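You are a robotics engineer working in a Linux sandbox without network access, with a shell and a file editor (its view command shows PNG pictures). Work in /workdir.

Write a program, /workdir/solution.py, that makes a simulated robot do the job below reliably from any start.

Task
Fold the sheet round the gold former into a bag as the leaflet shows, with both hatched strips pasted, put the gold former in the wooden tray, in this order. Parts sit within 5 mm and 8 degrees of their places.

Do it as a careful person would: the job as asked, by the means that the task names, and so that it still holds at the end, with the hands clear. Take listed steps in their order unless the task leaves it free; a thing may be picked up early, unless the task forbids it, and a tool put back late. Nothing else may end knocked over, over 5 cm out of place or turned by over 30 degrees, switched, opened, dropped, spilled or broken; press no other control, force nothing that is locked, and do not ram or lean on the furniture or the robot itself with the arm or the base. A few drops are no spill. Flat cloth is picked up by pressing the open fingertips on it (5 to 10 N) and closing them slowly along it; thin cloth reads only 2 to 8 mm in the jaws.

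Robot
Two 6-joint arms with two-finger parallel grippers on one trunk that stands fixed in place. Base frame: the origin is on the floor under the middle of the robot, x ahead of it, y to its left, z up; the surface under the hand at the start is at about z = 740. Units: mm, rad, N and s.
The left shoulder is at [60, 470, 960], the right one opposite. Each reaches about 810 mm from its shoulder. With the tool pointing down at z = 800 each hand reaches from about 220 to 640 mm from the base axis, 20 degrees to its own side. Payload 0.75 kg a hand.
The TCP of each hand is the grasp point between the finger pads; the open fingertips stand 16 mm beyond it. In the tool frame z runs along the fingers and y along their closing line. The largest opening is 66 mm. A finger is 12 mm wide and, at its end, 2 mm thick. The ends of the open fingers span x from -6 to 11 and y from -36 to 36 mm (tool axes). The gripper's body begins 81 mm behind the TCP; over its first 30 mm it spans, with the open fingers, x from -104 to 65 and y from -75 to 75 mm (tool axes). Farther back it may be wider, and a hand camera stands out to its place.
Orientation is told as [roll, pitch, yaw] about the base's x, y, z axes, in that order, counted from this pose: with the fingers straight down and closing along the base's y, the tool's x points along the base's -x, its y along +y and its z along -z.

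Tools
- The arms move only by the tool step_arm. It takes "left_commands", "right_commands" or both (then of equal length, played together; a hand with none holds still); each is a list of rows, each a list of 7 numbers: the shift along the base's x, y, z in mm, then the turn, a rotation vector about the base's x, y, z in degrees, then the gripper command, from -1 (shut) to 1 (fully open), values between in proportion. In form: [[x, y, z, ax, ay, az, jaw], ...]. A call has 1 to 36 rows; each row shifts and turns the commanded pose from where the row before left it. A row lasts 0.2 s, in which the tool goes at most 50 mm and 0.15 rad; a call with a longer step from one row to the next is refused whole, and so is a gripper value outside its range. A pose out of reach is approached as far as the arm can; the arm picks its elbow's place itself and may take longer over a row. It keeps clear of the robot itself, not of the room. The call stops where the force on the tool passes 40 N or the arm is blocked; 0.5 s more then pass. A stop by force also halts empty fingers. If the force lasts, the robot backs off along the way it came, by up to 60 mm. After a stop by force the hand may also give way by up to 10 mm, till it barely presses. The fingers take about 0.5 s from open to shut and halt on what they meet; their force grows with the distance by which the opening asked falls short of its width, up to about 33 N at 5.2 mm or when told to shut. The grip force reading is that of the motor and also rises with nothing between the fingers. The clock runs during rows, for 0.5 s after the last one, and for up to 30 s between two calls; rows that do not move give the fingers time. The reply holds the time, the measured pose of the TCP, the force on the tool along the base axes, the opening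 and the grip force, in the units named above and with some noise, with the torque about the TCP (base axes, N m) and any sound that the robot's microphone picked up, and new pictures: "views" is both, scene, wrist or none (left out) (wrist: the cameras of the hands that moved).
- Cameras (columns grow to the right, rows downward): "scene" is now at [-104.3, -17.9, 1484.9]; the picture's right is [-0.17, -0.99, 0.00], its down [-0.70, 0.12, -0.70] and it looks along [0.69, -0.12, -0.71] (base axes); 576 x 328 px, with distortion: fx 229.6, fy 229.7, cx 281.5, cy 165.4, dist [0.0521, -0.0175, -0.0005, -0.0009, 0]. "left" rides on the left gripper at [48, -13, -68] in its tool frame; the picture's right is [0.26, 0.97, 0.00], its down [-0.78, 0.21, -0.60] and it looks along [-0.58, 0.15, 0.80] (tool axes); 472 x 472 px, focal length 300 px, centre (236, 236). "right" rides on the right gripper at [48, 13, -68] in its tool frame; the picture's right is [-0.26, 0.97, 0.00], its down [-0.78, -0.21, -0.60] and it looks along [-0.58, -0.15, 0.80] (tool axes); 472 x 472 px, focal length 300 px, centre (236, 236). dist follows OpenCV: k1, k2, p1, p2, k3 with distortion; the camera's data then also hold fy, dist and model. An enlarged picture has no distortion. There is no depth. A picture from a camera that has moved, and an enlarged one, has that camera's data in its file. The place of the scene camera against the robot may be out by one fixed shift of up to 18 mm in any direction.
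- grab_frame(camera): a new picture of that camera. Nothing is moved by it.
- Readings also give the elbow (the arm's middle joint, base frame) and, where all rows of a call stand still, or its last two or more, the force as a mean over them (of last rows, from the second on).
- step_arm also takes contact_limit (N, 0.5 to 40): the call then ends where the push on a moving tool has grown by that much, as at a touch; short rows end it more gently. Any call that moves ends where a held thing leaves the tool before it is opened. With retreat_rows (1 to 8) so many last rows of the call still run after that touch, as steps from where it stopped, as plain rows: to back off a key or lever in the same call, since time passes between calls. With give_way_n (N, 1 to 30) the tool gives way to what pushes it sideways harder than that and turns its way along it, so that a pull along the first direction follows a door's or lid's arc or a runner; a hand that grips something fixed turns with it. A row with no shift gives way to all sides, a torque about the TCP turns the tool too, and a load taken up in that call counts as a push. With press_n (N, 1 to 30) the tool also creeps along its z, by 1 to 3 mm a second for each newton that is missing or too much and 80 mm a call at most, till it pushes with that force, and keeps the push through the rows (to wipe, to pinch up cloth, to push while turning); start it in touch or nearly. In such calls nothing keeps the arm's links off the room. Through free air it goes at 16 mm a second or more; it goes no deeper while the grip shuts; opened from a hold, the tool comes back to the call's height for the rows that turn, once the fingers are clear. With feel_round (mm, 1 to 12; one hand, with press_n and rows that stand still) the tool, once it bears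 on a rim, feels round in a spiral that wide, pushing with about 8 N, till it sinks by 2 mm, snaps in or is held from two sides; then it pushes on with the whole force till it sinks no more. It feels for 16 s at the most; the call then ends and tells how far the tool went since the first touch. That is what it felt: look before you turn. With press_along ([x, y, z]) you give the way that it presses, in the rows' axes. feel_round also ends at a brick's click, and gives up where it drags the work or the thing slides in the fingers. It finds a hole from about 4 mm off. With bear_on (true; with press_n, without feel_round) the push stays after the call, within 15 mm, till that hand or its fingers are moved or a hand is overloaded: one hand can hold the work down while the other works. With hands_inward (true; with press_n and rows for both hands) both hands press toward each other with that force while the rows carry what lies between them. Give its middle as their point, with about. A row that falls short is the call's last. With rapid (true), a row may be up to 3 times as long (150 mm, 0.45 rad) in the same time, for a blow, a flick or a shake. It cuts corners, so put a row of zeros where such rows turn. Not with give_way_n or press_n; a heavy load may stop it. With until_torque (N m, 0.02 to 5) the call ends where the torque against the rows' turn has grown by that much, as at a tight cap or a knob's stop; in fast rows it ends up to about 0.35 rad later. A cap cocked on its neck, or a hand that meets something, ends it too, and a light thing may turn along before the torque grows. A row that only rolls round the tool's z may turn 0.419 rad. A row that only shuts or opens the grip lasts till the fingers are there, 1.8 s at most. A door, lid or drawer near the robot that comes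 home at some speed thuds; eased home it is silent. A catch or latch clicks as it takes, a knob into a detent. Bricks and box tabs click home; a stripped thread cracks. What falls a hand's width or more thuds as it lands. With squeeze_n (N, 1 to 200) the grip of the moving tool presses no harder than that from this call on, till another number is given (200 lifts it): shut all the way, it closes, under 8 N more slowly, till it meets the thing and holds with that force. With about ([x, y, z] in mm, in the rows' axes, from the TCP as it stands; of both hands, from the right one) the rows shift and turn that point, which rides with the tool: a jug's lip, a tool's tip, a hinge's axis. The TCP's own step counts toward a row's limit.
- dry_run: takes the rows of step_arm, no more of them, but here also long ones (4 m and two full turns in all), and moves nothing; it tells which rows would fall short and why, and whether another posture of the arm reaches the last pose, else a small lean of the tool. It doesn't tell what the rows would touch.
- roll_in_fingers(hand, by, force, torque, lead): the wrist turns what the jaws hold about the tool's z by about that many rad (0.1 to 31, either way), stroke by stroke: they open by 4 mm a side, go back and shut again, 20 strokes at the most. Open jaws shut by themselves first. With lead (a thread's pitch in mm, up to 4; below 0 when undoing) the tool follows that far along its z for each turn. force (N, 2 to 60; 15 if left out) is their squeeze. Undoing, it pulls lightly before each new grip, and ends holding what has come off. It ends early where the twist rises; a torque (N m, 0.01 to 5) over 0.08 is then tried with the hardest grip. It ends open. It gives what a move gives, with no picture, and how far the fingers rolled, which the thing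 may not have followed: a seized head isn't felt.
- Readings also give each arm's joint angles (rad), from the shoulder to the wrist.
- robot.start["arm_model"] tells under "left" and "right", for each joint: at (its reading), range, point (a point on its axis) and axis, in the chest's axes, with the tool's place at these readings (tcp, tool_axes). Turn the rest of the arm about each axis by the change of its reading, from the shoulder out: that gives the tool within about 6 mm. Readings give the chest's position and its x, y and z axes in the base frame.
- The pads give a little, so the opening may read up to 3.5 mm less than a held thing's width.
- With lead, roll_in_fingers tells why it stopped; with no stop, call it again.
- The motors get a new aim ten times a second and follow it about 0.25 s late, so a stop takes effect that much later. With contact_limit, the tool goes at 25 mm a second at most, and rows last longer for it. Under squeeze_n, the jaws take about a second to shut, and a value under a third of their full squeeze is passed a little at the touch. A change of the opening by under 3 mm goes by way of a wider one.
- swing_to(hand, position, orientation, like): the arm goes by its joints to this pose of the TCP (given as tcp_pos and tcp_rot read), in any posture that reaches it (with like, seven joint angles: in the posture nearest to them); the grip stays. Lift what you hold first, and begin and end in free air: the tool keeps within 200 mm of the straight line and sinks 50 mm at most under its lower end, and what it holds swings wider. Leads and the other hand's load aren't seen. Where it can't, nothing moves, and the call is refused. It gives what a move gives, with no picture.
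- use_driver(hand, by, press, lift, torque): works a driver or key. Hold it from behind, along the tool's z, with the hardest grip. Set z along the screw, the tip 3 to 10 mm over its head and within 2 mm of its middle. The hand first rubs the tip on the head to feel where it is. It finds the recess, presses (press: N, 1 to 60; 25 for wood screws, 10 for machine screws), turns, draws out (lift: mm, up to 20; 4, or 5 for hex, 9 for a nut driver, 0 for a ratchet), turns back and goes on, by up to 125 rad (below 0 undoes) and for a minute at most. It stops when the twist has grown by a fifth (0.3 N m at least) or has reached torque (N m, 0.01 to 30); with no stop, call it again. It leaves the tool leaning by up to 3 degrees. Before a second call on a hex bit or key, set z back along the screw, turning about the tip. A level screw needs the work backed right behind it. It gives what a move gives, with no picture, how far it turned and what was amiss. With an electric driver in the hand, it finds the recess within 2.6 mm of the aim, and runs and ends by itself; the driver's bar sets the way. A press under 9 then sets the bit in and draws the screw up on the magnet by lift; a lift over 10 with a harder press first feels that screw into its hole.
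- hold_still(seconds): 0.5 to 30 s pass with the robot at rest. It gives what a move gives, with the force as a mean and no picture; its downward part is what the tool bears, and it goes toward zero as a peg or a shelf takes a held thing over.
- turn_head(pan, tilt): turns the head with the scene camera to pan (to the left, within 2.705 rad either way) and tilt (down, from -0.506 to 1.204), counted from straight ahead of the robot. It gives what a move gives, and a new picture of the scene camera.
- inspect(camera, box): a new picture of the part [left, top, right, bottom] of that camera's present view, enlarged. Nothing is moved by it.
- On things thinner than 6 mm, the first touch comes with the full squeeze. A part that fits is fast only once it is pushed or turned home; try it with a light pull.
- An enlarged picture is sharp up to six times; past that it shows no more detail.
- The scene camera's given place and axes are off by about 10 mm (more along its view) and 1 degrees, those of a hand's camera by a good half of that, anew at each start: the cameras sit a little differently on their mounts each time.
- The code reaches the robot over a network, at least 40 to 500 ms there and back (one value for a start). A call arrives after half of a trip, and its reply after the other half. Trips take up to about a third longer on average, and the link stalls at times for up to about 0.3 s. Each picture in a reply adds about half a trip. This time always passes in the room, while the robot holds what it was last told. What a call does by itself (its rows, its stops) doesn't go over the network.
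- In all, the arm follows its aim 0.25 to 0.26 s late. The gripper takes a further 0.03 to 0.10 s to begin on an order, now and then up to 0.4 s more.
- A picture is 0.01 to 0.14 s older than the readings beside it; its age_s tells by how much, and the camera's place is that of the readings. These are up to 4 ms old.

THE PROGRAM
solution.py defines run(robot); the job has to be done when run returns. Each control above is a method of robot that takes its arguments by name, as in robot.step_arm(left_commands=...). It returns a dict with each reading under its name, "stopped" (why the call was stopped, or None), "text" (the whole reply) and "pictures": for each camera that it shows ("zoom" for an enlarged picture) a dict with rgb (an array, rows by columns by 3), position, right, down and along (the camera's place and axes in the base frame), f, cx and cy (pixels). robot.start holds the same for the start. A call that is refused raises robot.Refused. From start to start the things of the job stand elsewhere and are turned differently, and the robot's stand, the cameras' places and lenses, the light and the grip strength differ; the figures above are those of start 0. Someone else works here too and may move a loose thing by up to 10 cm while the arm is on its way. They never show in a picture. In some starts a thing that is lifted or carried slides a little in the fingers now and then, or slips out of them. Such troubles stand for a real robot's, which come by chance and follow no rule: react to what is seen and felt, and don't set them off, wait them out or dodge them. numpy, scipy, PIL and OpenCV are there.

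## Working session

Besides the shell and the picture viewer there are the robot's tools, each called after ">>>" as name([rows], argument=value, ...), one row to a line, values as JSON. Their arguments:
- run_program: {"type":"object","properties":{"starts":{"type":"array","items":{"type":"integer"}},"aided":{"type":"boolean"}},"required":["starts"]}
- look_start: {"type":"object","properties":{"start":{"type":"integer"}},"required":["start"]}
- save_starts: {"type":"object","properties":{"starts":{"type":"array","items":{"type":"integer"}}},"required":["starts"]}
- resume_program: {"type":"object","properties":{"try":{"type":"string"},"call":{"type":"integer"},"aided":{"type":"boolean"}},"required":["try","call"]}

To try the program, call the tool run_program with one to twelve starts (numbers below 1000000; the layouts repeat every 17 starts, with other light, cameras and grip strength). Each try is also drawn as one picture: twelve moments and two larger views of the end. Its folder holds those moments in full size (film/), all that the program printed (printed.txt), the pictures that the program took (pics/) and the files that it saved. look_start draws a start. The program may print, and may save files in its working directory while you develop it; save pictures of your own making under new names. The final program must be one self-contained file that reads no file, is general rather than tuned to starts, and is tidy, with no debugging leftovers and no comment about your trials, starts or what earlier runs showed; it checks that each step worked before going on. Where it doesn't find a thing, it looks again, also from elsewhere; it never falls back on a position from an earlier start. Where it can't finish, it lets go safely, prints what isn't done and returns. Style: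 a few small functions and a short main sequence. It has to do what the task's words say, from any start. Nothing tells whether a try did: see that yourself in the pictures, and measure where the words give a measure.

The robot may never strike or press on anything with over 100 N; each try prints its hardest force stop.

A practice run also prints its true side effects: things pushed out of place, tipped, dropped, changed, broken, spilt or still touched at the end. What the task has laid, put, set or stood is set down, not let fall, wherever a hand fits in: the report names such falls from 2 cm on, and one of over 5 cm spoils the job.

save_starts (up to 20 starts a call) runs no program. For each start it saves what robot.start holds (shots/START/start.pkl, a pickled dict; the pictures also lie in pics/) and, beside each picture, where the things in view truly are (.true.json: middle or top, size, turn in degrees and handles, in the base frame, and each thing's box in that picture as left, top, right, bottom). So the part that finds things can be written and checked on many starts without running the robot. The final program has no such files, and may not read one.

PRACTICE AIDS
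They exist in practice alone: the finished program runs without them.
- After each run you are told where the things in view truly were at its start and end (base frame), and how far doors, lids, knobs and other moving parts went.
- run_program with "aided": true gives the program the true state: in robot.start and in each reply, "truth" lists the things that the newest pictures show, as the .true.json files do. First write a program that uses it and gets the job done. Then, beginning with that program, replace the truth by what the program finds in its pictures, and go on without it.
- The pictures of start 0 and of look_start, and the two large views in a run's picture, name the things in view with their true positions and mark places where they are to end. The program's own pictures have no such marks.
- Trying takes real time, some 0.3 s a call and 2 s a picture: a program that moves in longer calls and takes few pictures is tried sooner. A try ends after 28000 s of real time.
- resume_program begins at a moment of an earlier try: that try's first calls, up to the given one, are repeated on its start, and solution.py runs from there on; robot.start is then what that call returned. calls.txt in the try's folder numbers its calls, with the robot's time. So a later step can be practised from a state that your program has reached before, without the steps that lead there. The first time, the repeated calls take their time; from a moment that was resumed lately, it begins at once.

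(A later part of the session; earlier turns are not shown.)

```bash
cd /workdir && cat src/dbg.py src/bottle.py; ls runs/065_start26/*.pkl; ./dev.sh "" 065_start26/k295
```

```text
def draw(fit, scale=1):
    im = cv2.resize(np.ascontiguousarray(fit.view.rgb), None, fx=scale, fy=scale)
    w, px, n, kind = fit.samples((0, 1, 2, 3))
    for p, k in zip(px, kind):
        cv2.circle(im, tuple(int(round(v)) for v in ((p + .5) * scale - .5) * 16), 16, [(255, 0, 0), (0, 200, 0), (255, 0, 255), (0, 160, 255)][k], -1, cv2.LINE_AA, 4)
    cv2.putText(im, f'{fit.share:.2f} {fit.count}', (5, im.shape[0] - 8), 0, 0.6, (255, 0, 0), 2)
    return im
def show(fit, name):
    n = Spy.me.n if Spy.me else 0; cv2.imwrite(f'v{n:03d}_{name}.jpg', draw(fit)[..., ::-1])
    v = fit.view; np.savez_compressed(f'v{n:03d}_{name}.npz', rgb=v.rgb, position=v.pos, right=v.axes[:, 0], down=v.axes[:, 1], along=v.axes[:, 2], f=v.f, cx=v.centre[0] + .5, cy=v.centre[1] + .5, state=fit.prior[:-6])
def sheet(ims, cols, name, scale=1):
    h = max(i.shape[0] for i in ims); w = max(i.shape[1] for i in ims); rows = (len(ims) + cols - 1) // cols
    M = np.zeros((h * rows, w * cols, 3), np.uint8)
    for k, i in enumerate(ims): M[k // cols * h:k // cols * h + i.shape[0], k % cols * w:k % cols * w + i.shape[1]] = i
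    cv2.imwrite(name, cv2.resize(M, None, fx=scale, fy=scale, interpolation=cv2.INTER_AREA)[..., ::-1])
def tdict(reply):
    return {x['name'].replace('white scored ', '').replace('sheet ', '').replace(' flap',''): x for x in reply.get('truth') or []}
def true_flat(reply):
    t = tdict(reply)
    ref = {('gold former','centre'):(33.7,0),('sheet','centre'):(0,0),('bottom','centre'):(-102.4,0),('bottom','pivot'):(-81.3,0),('left back','centre'):(1.1,127.8),('left back','pivot'):(1.4,98.8),('left point','centre'):(-95.7,126),('left point','pivot'):(-80,122.3),('left side','centre'):(1.4,74.4),('left tuck','centre'):(-92,74.4),('right back','centre'):(1.1,-129.3),('right back','pivot'):(1.4,-100.3),('right point','centre'):(-95.7,-127.4),('right point','pivot'):(-80,-123.7),('right side','centre'):(1.4,-75.3),('right tuck','centre'):(-92,-75.3)}
    a = np.array([complex(*v) for k, v in ref.items() if k[0] in t]); b = np.array([complex(*t[k[0]][k[1]][:2]) for k in ref if k[0] in t])
    r = ((b - b.mean()) * np.conj(a - a.mean())).sum(); r /= abs(r); o = b.mean() - r * a.mean()
    s = FLAT.copy(); s[:3] = o.real, o.imag, np.angle(r); return s
import pickle, io, traceback
np.set_printoptions(precision=1, suppress=True, linewidth=220)
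class Spy:
    me = None
    def __init__(s, robot): Spy.me = s; s.r = robot; s.n = 0; s.start = robot.start; s.Refused = robot.Refused; s.last = robot.start; s.t = robot.start.get('time', 0); s.truth = tdict(robot.start)
    def __getattr__(s, k):
        f = getattr(s.r, k)
        def g(**kw):
            s.n += 1; r = f(**kw); s.last = r; s.t = r.get('time', s.t); s.truth.update(tdict(r))
            if r.get('stopped'): print('STOPPED', s.n, r['stopped'])
            for l in r.get('text', '').split('\n'):
                if 'sound' in l or 'thud' in l: print('SOUND', s.n, l)
            return r
        return g
class _P(pickle.Pickler):
    def persistent_id(s, o):
        if isinstance(o, Spy): return 'robot'
        if o is Survey.miss: return 'Survey.miss'
        if isinstance(o, type) and globals().get(o.__name__) is o and o.__module__ == Spy.__module__: return o.__name__
class Stop(BaseException): pass
def keep(job, name):
    job.robot.hold_still(seconds=0.5); job.done = getattr(job, 'done', []) + [name]
    with open(f'k{job.robot.n:03d}.pkl', 'wb') as f: _P(f).dump((job.robot.n, job))
    if STOP and STOP in name: raise Stop
import builtins
def print(*a, **k):
    if not Spy.me or not Spy.me.start or str(a[0]).startswith(('Trouble', 'Not done', 'The bag', 'STOPPED', 'SOUND')): builtins.print(*[str(x)[:160] if Spy.me and Spy.me.start else x for x in a], **k)
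    if Spy.me and Spy.me.start:
        with open('log.txt', 'a') as f: builtins.print(*a, **k, file=f)
def run(robot):
    b = restore(robot, '/workdir/runs/' + PKL + '.pkl') if PKL else Bench(Spy(robot)); done = list(getattr(b, 'done', []))
    try:
        for prepare, steps in STAGES:
            def once(b):
                if prepare.__name__ in done: done.remove(prepare.__name__)
                else: prepare(b)
            once.__name__ = prepare.__name__; steps = {k: v for k, v in steps.items() if k not in done}
            if not steps:
                if b.done[-1] in dict(STAGES)[prepare]: let_go(b)
            elif carry_out(b, once, steps): return print('Not done')
        print('The bag is done')
    except Stop: pass
    except Exception: builtins.print(traceback.format_exc()[-900:]); tell(b, 'CRASH')
def restore(robot, blob):
    spy = Spy(robot); u = pickle.Unpickler(io.BytesIO(blob) if isinstance(blob, bytes) else open(blob, 'rb'))
    u.persistent_load = lambda k: spy if k == 'robot' else eval(k)
    spy.n, job = u.load()
    return job
def tell(job, tag='', point=None):
    if not job.robot.truth: return print(tag, f't={job.robot.t:.0f} (call {job.robot.n})')
    v = job.eye.look(WORK.place(job.work, [0, 0, 25]), 520); t = job.robot.truth; F = rz(job.work[YAW]); o = job.at(0, 0, 0)
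    cv2.imwrite(f'v{job.robot.n:03d}_T{tag.replace("== ", "").split()[0]}.jpg', v.rgb[..., ::-1])
    print(tag, f't={job.robot.t:.0f}', ' '.join(f"{abs(t[k]['now']):.0f}" if k in t else '?' for k in ('left side','left back','right side','right back','left tuck','right tuck','left point','right point','bottom')),
          *[f"| {k[-6:]} {(t[k]['centre'] - o) @ F - d} {np.degrees(wrap(2 * (np.radians(t[k]['yaw'] + 90) - job.work[YAW]))) / 2:.0f} t{t[k]['tilt']}" for k, d in (('sheet', 0), ('gold former', np.array([33.7, 0, 25]))) if k in t],
          '' if point is None else f'tip {(job.left.pose(point=np.array(point))[0] - o) @ F}', '' if point is None else f'F {job.left.force @ F} {job.right.force @ F}', f'({job.robot.n})')
    return v


# ---------------------------------------------------------------- the paste bottle

BOTTLE_RADIUS, BAND_TO_NOZZLE = 19.2, 101.0


def thickest_patch(mask):
    """Pixels (column, row) of the patch of a mask that has the largest solid core."""
    labels = cv2.connectedComponents(cv2.morphologyEx(mask.astype(np.uint8), cv2.MORPH_OPEN, np.ones((3, 3))))[1]
    core = labels[cv2.erode(mask.astype(np.uint8), np.ones((4, 4))) > 0]
    return np.argwhere(labels == (np.bincount(core).argmax() if len(core) else -1))[:, ::-1]


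def sight_band(view, axis):
    """Middle of the bottle's blue band, by its width, and the bottle's direction, by its slant."""
    pixels = thickest_patch(view.blue)
    if len(pixels) < 150:
        raise Trouble('the paste bottle is not to be seen')
    rays = view.ray(pixels)
    for _ in range(4):
        ahead = unit(np.cross(np.cross(axis, rays.mean(0)), axis))
        aside = np.cross(axis, ahead)
        angle = np.arctan2(rays @ aside, rays @ ahead)
        middle, far = (angle.max() + angle.min()) / 2, BOTTLE_RADIUS / np.sin(np.ptp(angle) / 2)
        centre = view.pos + far * (ahead * np.cos(middle) + aside * np.sin(middle))
        depth = np.sqrt(np.abs(BOTTLE_RADIUS ** 2 - (far * np.sin(angle - middle)) ** 2))
        reach = (far * np.cos(angle - middle) - depth) / np.hypot(rays @ aside, rays @ ahead)
        points = (view.pos + rays * reach[:, None] - centre)[depth > 7]
        terms = np.c_[np.ones(len(points)), points @ ahead, points @ aside]
        along, a, b = np.linalg.lstsq(terms, points @ axis, rcond=None)[0]
        centre, axis = centre + along * axis, unit(axis - a * ahead - b * aside)
    return centre, axis


def strip(state, name, along, across=0.0):
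    """A point of a hatched strip in the sheet's axes: along and across run from -1 to 1."""
    along, across = np.asarray(along, float)[..., None], np.asarray(across, float)[..., None]
    if name == 'side':
        root, outward, _ = WORK.wing(state, -1)[1]
        return root + (50.6 + 8.1 * across) * outward + (2.7 + 69 * along) * U
    root, outward = WORK.bottom(state, 0), WORK.bottom(state, 1) - WORK.bottom(state, 0)
    return root + (31.4 + 9 * across) * outward + 26 * along * [0, 1, 0]


def bare_spots(bench, name):
    """The places along a strip at which the scene camera shows blue hatching all the way across, so no paste."""
    along = np.linspace(-0.88, 0.88, 16) if name == 'side' else np.linspace(-0.7, 0.7, 5)
    view = bench.eye.look(bench.at(*strip(bench.work, name, 0)), 400)
    fit = Fit(view, WORK, bench.work, 0, 0.001, 2).refine((6, 3))
    nearby = along[:, None, None] + np.linspace(-1, 1, 15) / len(along)
    points = strip(bench.work, name, nearby, np.linspace(-0.7, 0.7, 15)[:, None])
    pixels = view.project(WORK.place(bench.work, points), *fit.camera())
    blue, seen = -view.sample(view.yellow, pixels).mean(2), view.sample(view.dark, pixels).mean((1, 2)) < 0.1
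    print('   blue', (100 * blue.min(1)).round(), (100 * blue.max(1)).round(), seen * 1); show(fit, 'paste')  # DBG
    return along[seen & (blue.min(1) > 0.35 * np.median(blue.max(1)))]


class Bottle:
    """The paste bottle in the left hand, from its holder and back."""
    GRIP_LEVEL, REST_LEVEL, CARRY_LEVEL, LEAN = TABLE + 104, TABLE + 18, TABLE + 95, 30
    ASIDE = (-40, -20, -60, -5)  # headings off the arm's plane, which keep the wrist from going straight
    NOZZLE = (GRIP_LEVEL - REST_LEVEL) * -Z @ hand(0, LEAN)

    def __init__(self, bench):
        self.bench, self.arm = bench, bench.left
        self.home = self.heading = self.nozzle = self.axis = None

    def take(self):
        bench, arm = self.bench, self.arm
        place = np.r_[bench.room.holder[:2], self.GRIP_LEVEL]
        turns = hand(arm.bearing(place) + self.ASIDE, self.LEAN)
        ways = [Way(place - [[55], [0]] * r[:, 2], np.array([r, r]), OPEN, TCP) for r in turns]
        r = turns[bench.approach(arm, ways, bends=(1,))]
        band = sight_band(bench.hand_view(arm), -Z)[0]
        print('   band', band)  # DBG
        if np.linalg.norm(band[:2] - place[:2]) > 22:
            raise Trouble('the paste bottle is not in its holder')
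        bench.move(arm, (np.r_[band[:2], self.GRIP_LEVEL], r), point=TCP, within=2)
        bench.grip(arm, 0)
        self.heading, self.nozzle, self.axis = self.facing(), self.NOZZLE, unit(self.NOZZLE)
        self.watch()
        self.home = np.r_[arm.pose(point=self.nozzle - 32 * self.axis)[0][:2], self.level()]

    def level(self):
        return self.arm.pose(point=self.nozzle)[0][2]

    def watch(self):
        """Looks how the bottle lies in the fingers now. Returns how far (mm) its nozzle has slid."""
        band, axis = sight_band(self.bench.hand_view(self.arm, on_tool=True), self.axis)
        if self.arm.width < 25 or np.linalg.norm(np.cross(band, axis)) > 20:
            raise Trouble('the paste bottle is not in the hand')
        before, self.nozzle, self.axis = self.nozzle, band + BAND_TO_NOZZLE * axis, axis
        t = self.bench.robot.truth.get('paste bottle'); print('   nozzle', self.nozzle, self.axis * 57, round(self.level()), self.arm.pose(point=self.nozzle)[0] - t['centre'] + 63 * Z if t else '')  # DBG
        return np.linalg.norm(self.nozzle - before)

    def carry(self, *places, heading, **options):
        """Takes the nozzle through places with the bottle upright."""
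        upright = hand(heading, np.degrees(np.arctan2(self.axis[0], self.axis[2])))
        self.bench.move(self.arm, *[(p, upright) for p in places], point=self.nozzle, **options)

    def facing(self):
        ahead = self.arm.pose()[1][:, 2]
        return np.degrees(np.arctan2(ahead[1], ahead[0]))

    def lift(self):
        for _ in range(3):
            place = self.arm.pose(point=self.nozzle)[0]
            if place[2] < self.CARRY_LEVEL - 9:
                self.carry(np.r_[place[:2], self.CARRY_LEVEL], heading=self.facing(), free=False)
                self.watch()

    def fly(self, place, heading):
        self.lift()
        self.carry(np.r_[place[:2], self.CARRY_LEVEL], heading=heading, step=16)
        self.watch()

    def hover(self, place, heading):
        for _ in range(3):
            self.carry(place, heading=heading, within=1.5)
            if self.watch() < 2.5:
                break

    def draw(self, ends):
        rooms = np.minimum(line_rooms(self.bench, ends), 15)
        heading = self.arm.bearing(ends.mean(0)) + self.ASIDE[rooms.argmax()]
        self.fly(ends[0], heading)
        self.bench.confirm(WORK, self.bench.work, within=10 if self.bench.brace else 5)
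        self.hover(ends[0] + 15 * Z, heading)
        self.carry(*ends, ends[1] + 15 * Z, heading=heading, step=4, free=False)
        self.fly(self.home, self.heading)

    def sink(self, *places):
        with suppress(Trouble):
            self.carry(*places, heading=self.heading, step=4.5, free=False)

    def put_back(self):
        """Lowers the bottle into its holder. If its cap lands on the ring in there, it is tried a little aside."""
        bench, arm = self.bench, self.arm
        self.watch()
        if np.linalg.norm((arm.pose(point=self.nozzle)[0] - self.home)[:2]) > 15:
            self.fly(self.home, self.heading)
        self.hover(self.home + 62 * Z, self.heading)
        for k in range(14):
            place = self.home + np.sqrt(k) * rz(2.4 * k)[:, 0]
            self.sink(place + 27 * Z, place + 11 * Z)
            self.watch()
            if self.level() < self.home[2] + 15.5:
                self.sink(place + Z)
                break
        bench.grip(arm, OPEN)
        p, r = arm.pose()
        bench.move(arm, (p + 70 * Z - 20 * r[:, 2], r), step=14)
        print('   back', bench.robot.grab_frame(camera='left') and bench.robot.truth.get('paste bottle'))  # DBG


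def line_rooms(bench, ends):
    """The room for drawing the nozzle between two ends, for each of the hand's headings."""
    bearing = bench.left.bearing(ends.mean(-2, keepdims=True))
    ways = [Way(ends, hand(bearing + aside, Bottle.LEAN), 2 * BOTTLE_RADIUS, Bottle.NOZZLE) for aside in Bottle.ASIDE]
    return np.array([bench.room.rate(bench.left, way, 1)[..., -1] for way in ways])


def paste_room(bench, name, stations):
    return line_rooms(bench, carried(frame(stations), strip(FLAT, name, (-1, 1)))).max(0)


def paste(bench, name):
    """Draws paste along a strip, and again a little lower wherever none has been laid."""
    bottle, bare = Bottle(bench), np.array([-1.0, 1.0])
    bench.find_holder()
    bottle.take()
    try:
        bottle.lift()
        if np.linalg.norm(bottle.nozzle - Bottle.NOZZLE) > 22:
            raise Trouble('the paste bottle has slid in the fingers')
        for depth in (1, 3, 5):
            span = np.clip([bare.max() + 0.3, bare.min() - 0.4], -1.04 if name == 'side' else -1.12, 1)
            bottle.draw(WORK.place(bench.work, strip(bench.work, name, span, 0.2 * (name == 'bottom')) - depth * Z))
            bare = bare_spots(bench, name)
            if not len(bare):
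                break
    finally:
        bottle.put_back()
    if len(bare) > 1:
        raise Trouble(f'the {name} strip takes no paste')
runs/065_start26/k009.pkl
runs/065_start26/k035.pkl
runs/065_start26/k054.pkl
runs/065_start26/k084.pkl
runs/065_start26/k096.pkl
runs/065_start26/k112.pkl
runs/065_start26/k155.pkl
runs/065_start26/k197.pkl
runs/065_start26/k239.pkl
runs/065_start26/k287.pkl
runs/065_start26/k295.pkl
runs/065_start26/k318.pkl
runs/065_start26/k337.pkl
```

```bash
cd /workdir && cat src/head.py src/base.py src/arm.py src/bench.py
```

```text
"""Folds the scored sheet round the gold former into a pasted bag, then puts the former in the wooden tray.

The arms are soft and their readings are off, so they are first gauged against the cameras. All places come from
pictures, by laying wire models on their edges. Units are mm, rad and N unless a docstring says degrees.
"""
from contextlib import suppress
from functools import partial
from itertools import product

import cv2
import numpy as np
from scipy.spatial import cKDTree
from scipy.spatial.distance import cdist
from scipy.spatial.transform import Rotation

TABLE = 740.0
SHOULDER = {'left': np.array([60.0, 470.0, 960.0]), 'right': np.array([60.0, -470.0, 960.0])}
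SENSE = {'left': -1.0, 'right': 1.0}
UPPER, UPPER_BEND, FORE, HAND = 305.9, 0.196, 300.0, 200.0
LIMITS = np.array([[-3.054, 3.054], [-1.815, 1.221], [0.035, 3.106], [-3.054, 3.054], [-1.832, 2.199], [-3.054, 3.054]])
DOWN = np.diag([-1.0, 1.0, -1.0])
FLANGE = np.array([[0.0, 0, 1], [0, 1, 0], [-1, 0, 0]])
U, Z = np.array([1.0, 0.0, 0.0]), np.array([0.0, 0.0, 1.0])


class Trouble(Exception):
    """A step that could not be done."""


# ---------------------------------------------------------------- kinematics, for one pose or for arrays of them

def rot(v):
    return Rotation.from_rotvec(v).as_matrix()


def rotvec(m):
    return Rotation.from_matrix(m).as_rotvec()


def about(axis, angle):
    m, i, j = np.zeros(np.shape(angle) + (3, 3)), (axis + 1) % 3, (axis + 2) % 3
    m[..., axis, axis], m[..., j, i], m[..., i, j] = 1, np.sin(angle), -np.sin(angle)
    m[..., i, i] = m[..., j, j] = np.cos(angle)
    return m


rx, ry, rz = (partial(about, axis) for axis in range(3))


def turned(r, v):
    return (r @ np.asarray(v, float)[..., None])[..., 0]


def unit(v):
    v = np.asarray(v, float)
    return v / np.linalg.norm(v)


def wrap(a):
    return (a + np.pi) % (2 * np.pi) - np.pi


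def links(side, q):
    """Elbow, wrist, and the axes of the arm's plane, of the rolled forearm and of the tool."""
    s, q = SENSE[side], np.moveaxis(q, -1, 0)
    plane = rz(s * q[0])
    elbow = SHOULDER[side] + UPPER * (plane @ ry(q[1] + UPPER_BEND))[..., 2]
    forearm = plane @ ry(q[1] + q[2] - np.pi / 2) @ rx(s * q[3])
    return elbow, elbow + FORE * forearm[..., 0], plane, forearm, forearm @ ry(q[4]) @ rx(s * q[5]) @ FLANGE


def forward(side, q):
    _, wrist, _, _, r = links(side, q)
    return wrist + HAND * r[..., 2], r


def joint_axes(side, q):
    """A point on each joint's axis (the last one is the TCP), and the axes."""
    s, (elbow, wrist, plane, forearm, r) = SENSE[side], links(side, q)
    shoulder = np.broadcast_to(SHOULDER[side], elbow.shape)
    return (np.stack([shoulder, shoulder, elbow, wrist, wrist, wrist + HAND * r[..., 2]], -2),
            np.stack([s * plane[..., 2], plane[..., 1], plane[..., 1], s * forearm[..., 0], forearm[..., 1],
                      s * r[..., 2]], -2))


def inverse(side, p, r, bend=1.0):
    """Joint angles for a tool pose, with the wrist bent one way (1) or the other (-1); NaN if it is too far."""
    s, w = SENSE[side], p - HAND * r[..., 2] - SHOULDER[side]
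    d = np.linalg.norm(w, axis=-1)
    d = np.where((d > 50) & (d < UPPER + FORE - 1), d, np.nan)
    bearing, rise = np.arctan2(w[..., 1], w[..., 0]), np.arcsin(w[..., 2] / d)
    lean = np.pi / 2 - rise - np.arccos((UPPER ** 2 + d * d - FORE ** 2) / (2 * UPPER * d))
    dip = np.arccos((FORE ** 2 + d * d - UPPER ** 2) / (2 * FORE * d)) - rise
    m = np.moveaxis(np.swapaxes(rz(bearing) @ ry(dip), -1, -2) @ r @ FLANGE.T, (-2, -1), (0, 1))
    return np.stack([s * bearing, lean - UPPER_BEND, dip + np.pi / 2 - lean + UPPER_BEND,
                     s * np.arctan2(bend * m[1, 0], -bend * m[2, 0]), bend * np.arccos(np.clip(m[0, 0], -1, 1)),
                     s * np.arctan2(bend * m[0, 1], bend * m[0, 2])], -1)


def gravity(side, q):
    """The torque (N m) that the arm's own weight puts on each joint."""
    at, axes = joint_axes(side, q)
    torque = np.zeros(np.shape(q))
    for n, mass, share in ((2, 0.79, 0.7), (3, 0.73, 0.63), (5, 0.72, 0.48)):
        lever = (1 - share) * at[..., n - 1:n, :] + share * at[..., n:n + 1, :] - at[..., :n, :]
        torque[..., :n] += mass * 9.81e-3 * (lever[..., 0] * axes[..., :n, 1] - lever[..., 1] * axes[..., :n, 0])
    return torque


def leeway(q):
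    """How far (rad) a posture is from the joints' ends, from a straight elbow and from a straight wrist."""
    ends = np.minimum(q - LIMITS[:, 0], LIMITS[:, 1] - q).min(-1)
    return np.nan_to_num(np.min([ends, q[..., 2] - 0.36, np.abs(q[..., 4]) - 0.14], 0) - 0.03, nan=-1)


def read_pose(reply, side):
    return (np.array(reply[side + '_tcp_pos'], float),
            Rotation.from_euler('xyz', reply[side + '_tcp_rot']).as_matrix() @ DOWN)


def read_joints(reply, side):
    return np.delete(np.array(reply[side + '_joint angles'], float), 2)


# ---------------------------------------------------------------- the arms

TCP, TIP = np.zeros(3), np.array([0.0, 0.0, 16.0])
SAG = np.array([0, 3.4, 2.0, 11, 4, 0]) * 1e-3
FRICTION = np.array([3.0, 10.0, 7.5, 3.0, 4.2, 4.2]) * 1e-3
LOAD_FRICTION = np.array([0, 1.45, 0, 0, 0, 0]) * 1e-3
SOFTNESS = np.array([4, 3.85, 4, 11, 12, 40]) * 1e-3


def swing(*postures):
    """Joint path through postures, straight in the joints."""
    path = []
    for q0, q1 in zip(postures, postures[1:]):
        n = int(np.ceil(max(np.linalg.norm((q1 - q0) * [14, 14, 10, 7.5, 7.5, 7]), 1)))
        path += [q0 + (q1 - q0) * k / n for k in range(1, n + 1)]
    return path


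class Arm:
    """One arm: maps true tool poses to joint readings, and leads the command by the joints' sag and friction."""

    def __init__(self, side, reply):
        self.side = side
        self.errors = np.zeros(13)  # joint zero errors, flex under load, turn and shift of the camera on its mount
        self.sent = read_pose(reply, side)
        self.read(reply)
        self.aim = self.q
        self.jaw = self.width
        self.push = np.zeros(3)  # the force (N) that the fingertips are to put on what they touch
        view, (p, r) = View(reply['pictures'][side]), self.sent
        self.mount = (view.pos - p) @ r, r.T @ view.axes
        self.sense = np.zeros(6)  # the way that each joint last went
        self.lag = np.zeros(12)  # bias and extra friction of the joints, learned as the arm moves
        self.doubt = np.diag(np.r_[[0.003] * 6, 0.25 * FRICTION] ** 2)

    def read(self, reply):
        joints = read_joints(reply, self.side)
        q = inverse(self.side, *read_pose(reply, self.side), np.copysign(1, joints[4]))
        self.q = q if np.abs(q - joints).max() < 0.05 else joints
        self.width = reply[self.side + '_width']
        self.force = np.array(reply[self.side + '_wrist_force'], float)

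    def slip(self, q, errors):
        return errors[:6] + errors[6] * gravity(self.side, q)

    def pose(self, q=None, point=TIP, errors=None):
        q = self.q if q is None else q
        p, r = forward(self.side, q + self.slip(q, self.errors if errors is None else errors))
        return p + r @ point, r

    def camera(self, q, errors):
        """Place and axes of the hand camera; without joint readings, in the tool's axes."""
        p, r = (TCP, np.eye(3)) if q is None else self.pose(q, TCP, errors)
        return p + r @ (self.mount[0] + errors[10:]), r @ rot(errors[7:10]) @ self.mount[1]

    def bearing(self, place):
        d = place[..., :2] - SHOULDER[self.side][:2]
        return np.degrees(np.arctan2(d[..., 1], d[..., 0]))

    def solve(self, p, r, point=TIP, bend=None):
        """Joint readings that truly put this point of the tool at p; NaN where the arm has no leeway."""
        q = inverse(self.side, p - r @ point, r, bend or np.sign(self.aim[4]))
        q = wrap(q - self.slip(q, self.errors))
        return np.where(leeway(q)[..., None] > 0, q, np.nan)

    def line(self, *poses, point=TIP, step=8.0, turn=0.09):
        """Joint path through (place, orientation) pairs on straight lines."""
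        path, (p0, r0) = [], self.pose(self.aim, point)
        for p1, r1 in poses:
            spin = rotvec(r1 @ r0.T)
            n = int(np.ceil(max(np.linalg.norm(p1 - p0) / step, np.linalg.norm(spin) / turn, 1)))
            path += [self.solve(p0 + (p1 - p0) * k / n, rot(spin * k / n) @ r0, point) for k in range(1, n + 1)]
            p0, r0 = p1, r1
        if not np.abs(np.diff([self.aim] + path, axis=0)).max() < 1.0:
            raise Trouble(f'the {self.side} arm does not reach {np.round(p0)}')
        return path

    def rows(self, path, ease):
        """Rows that lead each joint by its friction. With ease the lead is dropped at the end, so nothing creeps on."""
        rows, held, sense = [], self.aim.copy(), np.zeros(6)
        for q in path + path[-1:] * 2:
            going = np.abs(q - held) > 0.12 * FRICTION
            sense[going], held[going] = np.sign(q - held)[going], q[going]
            rows += self.rows_to(q, sense)
        self.aim, self.sense = path[-1], sense
        return rows + (self.rows_to(self.aim, 0) if ease else [])

    def rows_to(self, q, sense):
        load, (at, axes) = gravity(self.side, q), joint_axes(self.side, q)
        lead = sense * (FRICTION + LOAD_FRICTION * np.abs(load) + self.lag[6:]) - SAG * load - self.lag[:6]
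        p, r = forward(self.side, q + lead + SOFTNESS * (np.cross(axes, at[5] - at) @ self.push) / 1000)
        shift, spin = p - self.sent[0], rotvec(r @ self.sent[1].T)
        n = int(max(np.linalg.norm(shift) / 49, np.linalg.norm(spin) / 0.147)) + 1
        self.sent = p, r
        return [[*(shift / n).tolist(), *np.degrees(spin / n).tolist(), self.jaw_command()]] * n

    def jaw_command(self):
        return float(np.clip(self.jaw / 33 - 1, -1, 1))

    def learn(self, before):
        """Kalman update of the lag model from where a free move came to rest."""
        travel = np.abs(self.q - before)
        moved = (self.sense != 0) & (travel > 0.003)
        h = np.hstack([np.eye(6), -np.diag(self.sense)])[moved]
        fresh = 0.35 + min(1.0, 2 * travel.max())
        self.doubt += np.diag((fresh * np.r_[[0.0015] * 6, 0.05 * FRICTION]) ** 2)
        gain = self.doubt @ h.T @ np.linalg.inv(h @ self.doubt @ h.T + 0.001 ** 2 * np.eye(len(h)))
        self.lag += gain @ np.clip(self.q - self.aim, -0.01, 0.01)[moved]
        self.lag = np.clip(self.lag, np.r_[[-0.015] * 6, -0.5 * FRICTION], np.r_[[0.015] * 6, FRICTION])
        self.doubt -= gain @ h @ self.doubt


class Rig:
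    """Both arms and the calls that move them."""

    def __init__(self, robot):
        self.robot = robot
        self.left, self.right = Arm('left', robot.start), Arm('right', robot.start)

    def set_posture(self, arm, q):
        """Lets the robot take a posture by its joints; the commanded pose is then known exactly."""
        p, r = forward(arm.side, q)
        arm.read(self.robot.swing_to(hand=arm.side, position=p.tolist(), like=np.insert(q, 2, 0).tolist(),
                                     orientation=Rotation.from_matrix(r @ DOWN).as_euler('xyz').tolist()))
        arm.sent, arm.aim = (p, r), arm.q

    def play(self, paths, free=True, ease=True, **options):
        """Runs joint paths, given by arm, together. free says that they end touching nothing."""
        before = {arm: arm.q for arm in paths}
        rows = {arm: arm.rows(path, ease) for arm, path in paths.items()}
        count = max(map(len, rows.values()))
        for r in rows.values():
            r += [[0.0] * 6 + r[-1][6:]] * (count - len(r))
        for part in np.array_split(np.arange(count), (count + 35) // 36):
            commands = {arm.side + '_commands': [r[k] for k in part] for arm, r in rows.items()}
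            reply = self.robot.step_arm(**commands, **options)
            self.left.read(reply)
            self.right.read(reply)
            if reply['stopped']:
                for arm in paths:
                    arm.sent, arm.aim = read_pose(reply, arm.side), arm.q
                raise Trouble(reply['stopped'])
        for arm in paths:
            if np.abs(arm.q - arm.aim).max() > 0.2:
                self.set_posture(arm, arm.q)
                raise Trouble(f'the {arm.side} arm left its path')
            if free:
                arm.learn(before[arm])
                arm.aim = arm.q
        return reply

    def move(self, arm, *poses, point=TIP, step=8.0, turn=0.09, within=None, **options):
        """Moves on straight lines; with within, corrects the end until the point is that near (mm)."""
        reply = self.play({arm: arm.line(*poses, point=point, step=step, turn=turn)}, **options)
        for _ in range(2 if within else 0):
            if np.linalg.norm(arm.pose(point=point)[0] - poses[-1][0]) > within:
                reply = self.play({arm: arm.line(poses[-1], point=point)}, **options)
        return reply

    def grip(self, arm, opening, **options):
        arm.jaw = opening
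        arm.read(self.robot.step_arm(**{arm.side + '_commands': [[0.0] * 6 + [arm.jaw_command()]] * 5}, **options))
        return arm.width


def hand(heading, tilt, roll=0.0):
    """Tool orientation (degrees): the fingers lean from straight down toward heading, rolled about their own axis."""
    return rz(np.radians(heading)) @ ry(-np.radians(tilt)) @ rz(np.radians(roll)) @ DOWN


# ---------------------------------------------------------------- the robot at its table

PLACE = np.array([10, 10, 0.1])
ALL_YAWS = np.radians(np.arange(-180, 180, 5))


class Bench:
    """Arms, scene camera and what is known of the things on the table."""

    def __init__(self, robot):
        self.robot, self.rig, self.room = robot, Rig(robot), Room()
        self.left, self.right = self.arms = self.rig.left, self.rig.right
        self.move, self.grip = self.rig.move, self.rig.grip
        self.work = FLAT.copy()
        for arm in self.arms:
            self.rig.set_posture(arm, self.rest(1))
        self.eye = Eye(robot)
        self.survey = self.brace = None

    def at(self, *point):
        """A point given in the sheet's axes."""
        return WORK.place(self.work, point)

    def toward(self, *direction):
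        return rz(self.work[YAW]) @ direction

    @staticmethod
    def rest(bend):
        return np.array([0, -0.3, 1.8, 0, 1.3 if bend > 0 else -0.5, 0])

    def gap(self, arm, q):
        """Distance of a hand from everything, the other hand and the level of the work's top included."""
        other = self.right if arm is self.left else self.left
        points = carried(arm.pose(q, TCP), hand_points(OPEN))
        return min(self.room.hand_gap(arm, q, OPEN), points[:, 2].min() - WORK.corners(self.work)[:, 2].max(),
                   cdist(points, carried(other.pose(point=TCP), hand_points(other.jaw))).min() - 15)

    def travel(self, arm, goal, margin=25.0, **options):
        """Takes the arm through free air to a posture, over the things on the table where need be."""
        arm.push = np.zeros(3)
        if goal[4] * arm.aim[4] < 0:
            self.park(arm)
            self.rig.set_posture(arm, self.rest(goal[4]))
        out, down = self.way_up(arm, arm.aim, margin), self.way_up(arm, goal, margin)[::-1]
        wanted = min(margin, self.gap(arm, out[-1]) - 3, self.gap(arm, down[0]) - 3)
        routes = [[]] + [[raised(arm, out[-1], h), raised(arm, down[0], h)] for h in (1050, 1130, 1240)]
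        routes.append([routes[-1][0], self.rest(goal[4]), routes[-1][1]])
        lacks = [max(wanted - min(self.gap(arm, q) for q in swing(out[-1], *route, down[0])), 0) for route in routes]
        if min(lacks): print('   lacks', np.array(lacks), wanted)  # DBG
        if min(lacks) > margin / 2:
            raise Trouble(f'no clear way for the {arm.side} arm')
        return self.rig.play({arm: swing(*out, *routes[np.argmin(lacks)], *down)}, **options)

    def way_up(self, arm, q, margin):
        """Postures that take the hand up from q, edging away from what is near, until it is in the clear."""
        way, (p, r) = [q], arm.pose(q)
        steps = np.array([[0, 0, 20], [8, 0, 20], [0, 8, 20], [-8, 0, 20], [0, -8, 20]])
        while len(way) < 10 and self.gap(arm, way[-1]) < margin + 15:
            higher = arm.solve(p + steps, r, bend=np.sign(q[4]))
            near = np.flatnonzero(np.abs(higher - way[-1]).max(1) < 1)
            if not len(near):
                break
            k = near[np.minimum(self.room.hand_gap(arm, higher[near], OPEN), 15).argmax()]
            way.append(higher[k])
            p = p + steps[k]
        return way

    def park(self, *arms):
        for arm in arms or self.arms:
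            if np.abs(arm.aim - self.rest(arm.aim[4])).max() > 0.1:
                self.travel(arm, self.rest(arm.aim[4]))

    def choose(self, arm, ways, bends=(1, -1)):
        """Room, number and wrist bend of the best of some ways: roomy enough, early in the list, bent as the arm is."""
        options = [(self.room.rate(arm, way, bend)[-1], k, bend) for k, way in enumerate(ways) for bend in bends]
        return max(options, key=lambda o: min(o[0], 15) - o[1] / len(ways) + 1.5 * o[2] * np.sign(arm.aim[4]))

    def approach(self, arm, ways, bends=(1, -1)):
        """Picks one of several ways, takes the hand to its first pose and returns its number."""
        room, k, bend = self.choose(arm, ways, bends)
        if room < -8:
            raise Trouble(f'no room for the {arm.side} hand')
        arm.jaw = ways[k].jaw
        self.travel(arm, arm.solve(ways[k].places[0], ways[k].turns[0], ways[k].point, bend))
        return k

    def follow(self, arm, way, **options):
        return self.move(arm, *way.poses(), point=way.point, **options)

    def lift(self, arm, *shift):
        """Ends a push and draws the hand away by a shift in the sheet's axes."""
        arm.push, (p, r) = np.zeros(3), arm.pose(arm.aim)
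        self.move(arm, (p + self.toward(*shift), r))

    def hand_view(self, arm, on_tool=False):
        """A new picture of a hand's camera, placed in the base frame or in the tool's axes."""
        view = View(self.robot.grab_frame(camera=arm.side)['pictures'][arm.side])
        view.pos, view.axes = arm.camera(None if on_tool else arm.q, arm.errors)
        return view

    def lookouts(self, state):
        """Views of a thing's last place and of the whole table by the scene camera, then by each hand that is free."""
        if state[X] > 0:
            yield self.eye.look(frame(state)[0], 700), None
        for width in (1350, 900):
            yield self.eye.look(np.array([410, 90, TABLE]), width), None
        for arm in self.arms:
            for turn in (0.3, 0.9) if arm.jaw or arm.width < 10 else ():
                self.travel(arm, np.array([turn, 0, 1.45, 0, 2, 0]))
                view = self.hand_view(arm)
                self.park(arm)
                yield view, arm

    def search(self, name, model, state, yaws=ALL_YAWS, width=560, rough=None):
        """Finds a thing anywhere on the table, by a rough model first if one is given. Returns the fit."""
        spread = np.r_[PLACE * [1, 1, len(yaws) > 1], np.zeros(len(state) - 3)]
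        for view, arm in self.lookouts(state):
            score, guess = locate(view, rough or model, yaws)
            print('   search', name, round(score, 2), guess[:3] * [1, 1, 57.3], end='')  # DBG
            if score > 0.35:
                guess = np.r_[guess, state[3:]]
                close = self.eye.look(frame(guess)[0] + 30 * Z, width)
                for v in (close, view) if arm else (close,):
                    fit = Fit(v, model, guess, spread).refine((16, 8), (COLOUR,)).refine((10, 5, 3))
                    print(' fit', round(fit.share, 2), fit.count, fit.state[:3] * [1, 1, 57.3]); show(fit, name)  # DBG
                    if fit.share > 0.35:
                        return fit
        raise Trouble(f'the {name} is not to be seen')

    def find_holder(self):
        self.room.holder = self.search('holder', HOLDER, self.room.holder, [0], 400).state

    def find_tray(self):
        self.room.tray = self.search('tray', TRAY, self.room.tray, ALL_YAWS[18:54]).state

    def find_work(self):
        fit = self.search('sheet', WORK, self.work, rough=wrapped_former() if self.work[R_BACK] > 1 else FORMER)
        self.work = fit.state
        return fit

    def confirm(self, model, state, within=5):
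        """Makes sure, with the hands on the spot, that a thing still lies where it was found."""
        view = self.eye.look(model.corners(state).mean(0), 560)
        fit = Fit(view, model, state, np.r_[0.06 * within * PLACE, np.zeros(len(state) - 3)]).refine((within, 3))
        print('   confirm', round(fit.share, 2), fit.count, (fit.state - state)[:3] * [1, 1, 57.3])  # DBG
        if fit.share < 0.35 or np.abs(model.corners(fit.state) - model.corners(state)).max() > within:
            show(fit, 'moved')  # DBG
            raise Trouble('a thing is not where it was expected')
        return view

    def confirm_tray(self):
        """Its edges alone would not tell of a shift along its length, so no table may show where it should be."""
        view = self.confirm(TRAY, self.room.tray, within=12)
        inside = cv2.erode(paint(view, TRAY, self.room.tray), np.ones((7, 7))) == WOOD
        bare = (view.yellow < 0.13) & (view.light > -0.2)
        print('   tray bare', bare[inside].mean())  # DBG
        if bare[inside].mean() > 0.08:
            raise Trouble('the tray has been moved')

    def viewpoints(self, arm, count):
        """Postures, as unlike as can be, from which the hand camera sees the work."""
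        target, dice = self.at(0, 0, 35), np.random.default_rng(0)
        aside, tilt, roll, far = dice.uniform([-50, 0, -95, 190], [50, 60, 95, 320], (500, 4)).T
        r = hand(arm.bearing(target) + aside, tilt, roll)
        q = arm.solve(target - r @ arm.mount[1] @ unit([0, -0.3, 1]) * far[:, None], r, arm.mount[0], 1)
        options = np.array([o for o in q[leeway(q) > 0.15] if self.gap(arm, o) > 45])
        if not len(options):
            return []
        chosen = [options.mean(0)]
        for _ in range(count):
            apart = np.linalg.norm((options[:, None] - chosen) * [2, 2, 2, 1, 1.5, 0.7], axis=2).min(1)
            chosen.append(options[apart.argmax()])
        return sorted(chosen[1:], key=lambda o: o[3] - 0.5 * o[5])

    def calibrate(self, arm, count):
        """Shows the flat work to the scene camera and then, from so many postures, to a hand's camera."""
        view = self.find_work().view
        self.survey.new_station(self.work, 5 * PLACE)
        self.survey.add(self.eye, None, sight_work(view, self.work, 0.02, 15))
        pictures, good, arm.jaw = [], 0, OPEN
        for q in self.viewpoints(arm, count):
            pictures.append(self.travel(arm, q, margin=42, views='wrist')['pictures'][arm.side])
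            view = View(pictures[-1])
            view.pos, view.axes = arm.camera(arm.q, arm.errors)
            self.work[:3] = self.survey.station
            fit = sight_work(view, self.work, 0.06, 10, arm.pose()[0])
            print(round(fit.share, 2), fit.x[-3:], end=' ')  # DBG
            if fit.share > 0.6:
                self.survey.add(arm, arm.q, fit)
                good += 1
        self.park(arm)
        if good < 0.6 * count:
            raise Trouble(f'the {arm.side} camera does not make out the sheet')
        fit = sight_fingers(arm, pictures)
        print('fingers', round(fit.share, 2))  # DBG
        if fit.share > 0.6:
            self.survey.add(arm, None, fit)
        self.work[:3] = self.survey.station
        self.confirm(WORK, self.work)
```

>>> resume_program(try="065_start26", call=295, aided=true)

```text
start 26: the program ran to its end; ended at 765 s after 23 calls; force stops 0; side effects: none; picture: runs/067_start26/film.png
truly, at the start (base frame, mm): white scored sheet middle [359.0, 3.0, 740.0], turned 106.0 degrees; gold former middle [327.0, -6.0, 765.0], turned 106.0 degrees; tray top [470.0, -242.0, 745.0], turned -96.0 degrees; wooden tray middle [470.0, -242.0, 750.0], turned -96.0 degrees; white scored sheet left back flap middle [392.0, -120.0, 760.0], turned to 6.4 degrees (shut 90.0, open 0.0); white scored sheet left point flap middle [485.0, -93.0, 759.0], turned to -0.0 degrees (shut 90.0, open 0.0); white scored sheet left side flap middle [378.0, -69.0, 745.0], turned to 11.4 degrees (shut 90.0, open 0.0); white scored sheet left tuck flap middle [468.0, -44.0, 745.0], turned to -0.0 degrees (shut 90.0, open 0.0); white scored sheet right back flap middle [323.0, 127.0, 760.0], turned to 6.4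 degrees (shut 90.0, open 0.0); white scored sheet right side flap middle [337.0, 75.0, 746.0], turned to 11.4 degrees (shut 90.0, open 0.0); white scored sheet right point flap middle [417.0, 152.0, 759.0], turned to -0.0 degrees (shut 90.0, open 0.0); white scored sheet right tuck flap middle [427.0, 100.0, 746.0], turned to -0.0 degrees (shut 90.0, open 0.0); white scored sheet bottom flap middle [458.0, 31.0, 748.0], turned to 19.9 degrees (shut 90.0, open 0.0); paste bottle middle [380.0, 330.0, 821.0], turned -90.0 degrees; finished printed bag middle [760.0, -280.0, 820.0], turned -98.0 degrees; finished printed bag middle [730.0, -430.0, 820.0], turned -107.0 degrees
truly, at the end (base frame, mm): white scored sheet middle [324.0, 179.0, 740.0], turned -161.0 degrees; gold former middle [471.0, -244.0, 769.0], turned 84.0 degrees; paste bottle middle [381.0, 331.0, 821.0], turned -90.0 degrees; white scored sheet bottom flap middle [297.0, 256.0, 763.0], turned to 90.5 degrees (shut 90.0, open 0.0); white scored sheet left back flap middle [342.0, 184.0, 790.0], turned to 90.1 degrees (shut 90.0, open 0.0); white scored sheet left side flap middle [372.0, 194.0, 766.0], turned to 90.6 degrees (shut 90.0, open 0.0); wooden tray middle [470.0, -242.0, 750.0], turned -96.0 degrees; white scored sheet right back flap middle [307.0, 172.0, 791.0], turned to 89.9 degrees (shut 90.0, open 0.0); finished printed bag middle [730.0, -430.0, 820.0], turned -107.0 degrees
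truly, parts that move: white scored sheet left back flap turns from 90 (shut) to 0 (open) degrees: 6.4 at the start, 6.4 to 90.1 on the way, 90.1 at the end; white scored sheet left point flap turns from 90 (shut) to 0 (open) degrees: -0 at the start, -0 to -0 on the way, -0 at the end; white scored sheet left side flap turns from 90 (shut) to 0 (open) degrees: 11.4 at the start, 11.4 to 90.6 on the way, 90.6 at the end; white scored sheet left tuck flap turns from 90 (shut) to 0 (open) degrees: -0 at the start, -0 to -0 on the way, -0 at the end; white scored sheet right back flap turns from 90 (shut) to 0 (open) degrees: 6.4 at the start, 6.4 to 89.9 on the way, 89.9 at the end; white scored sheet right side flap turns from 90 (shut) to 0 (open) degrees: 11.4 at the start, 11.4 to 91 on the way, 91 at the end; white scored sheet right point flap turns from 90 (shut) to 0 (open) degrees: -0 at the start, -0 to -0 on the way, -0 at the end; white scored sheet right tuck flap turns from 90 (shut) to 0 (open) degrees: -0 at the start, -0 to -0 on the way, -0 at the end
The bag is done
```

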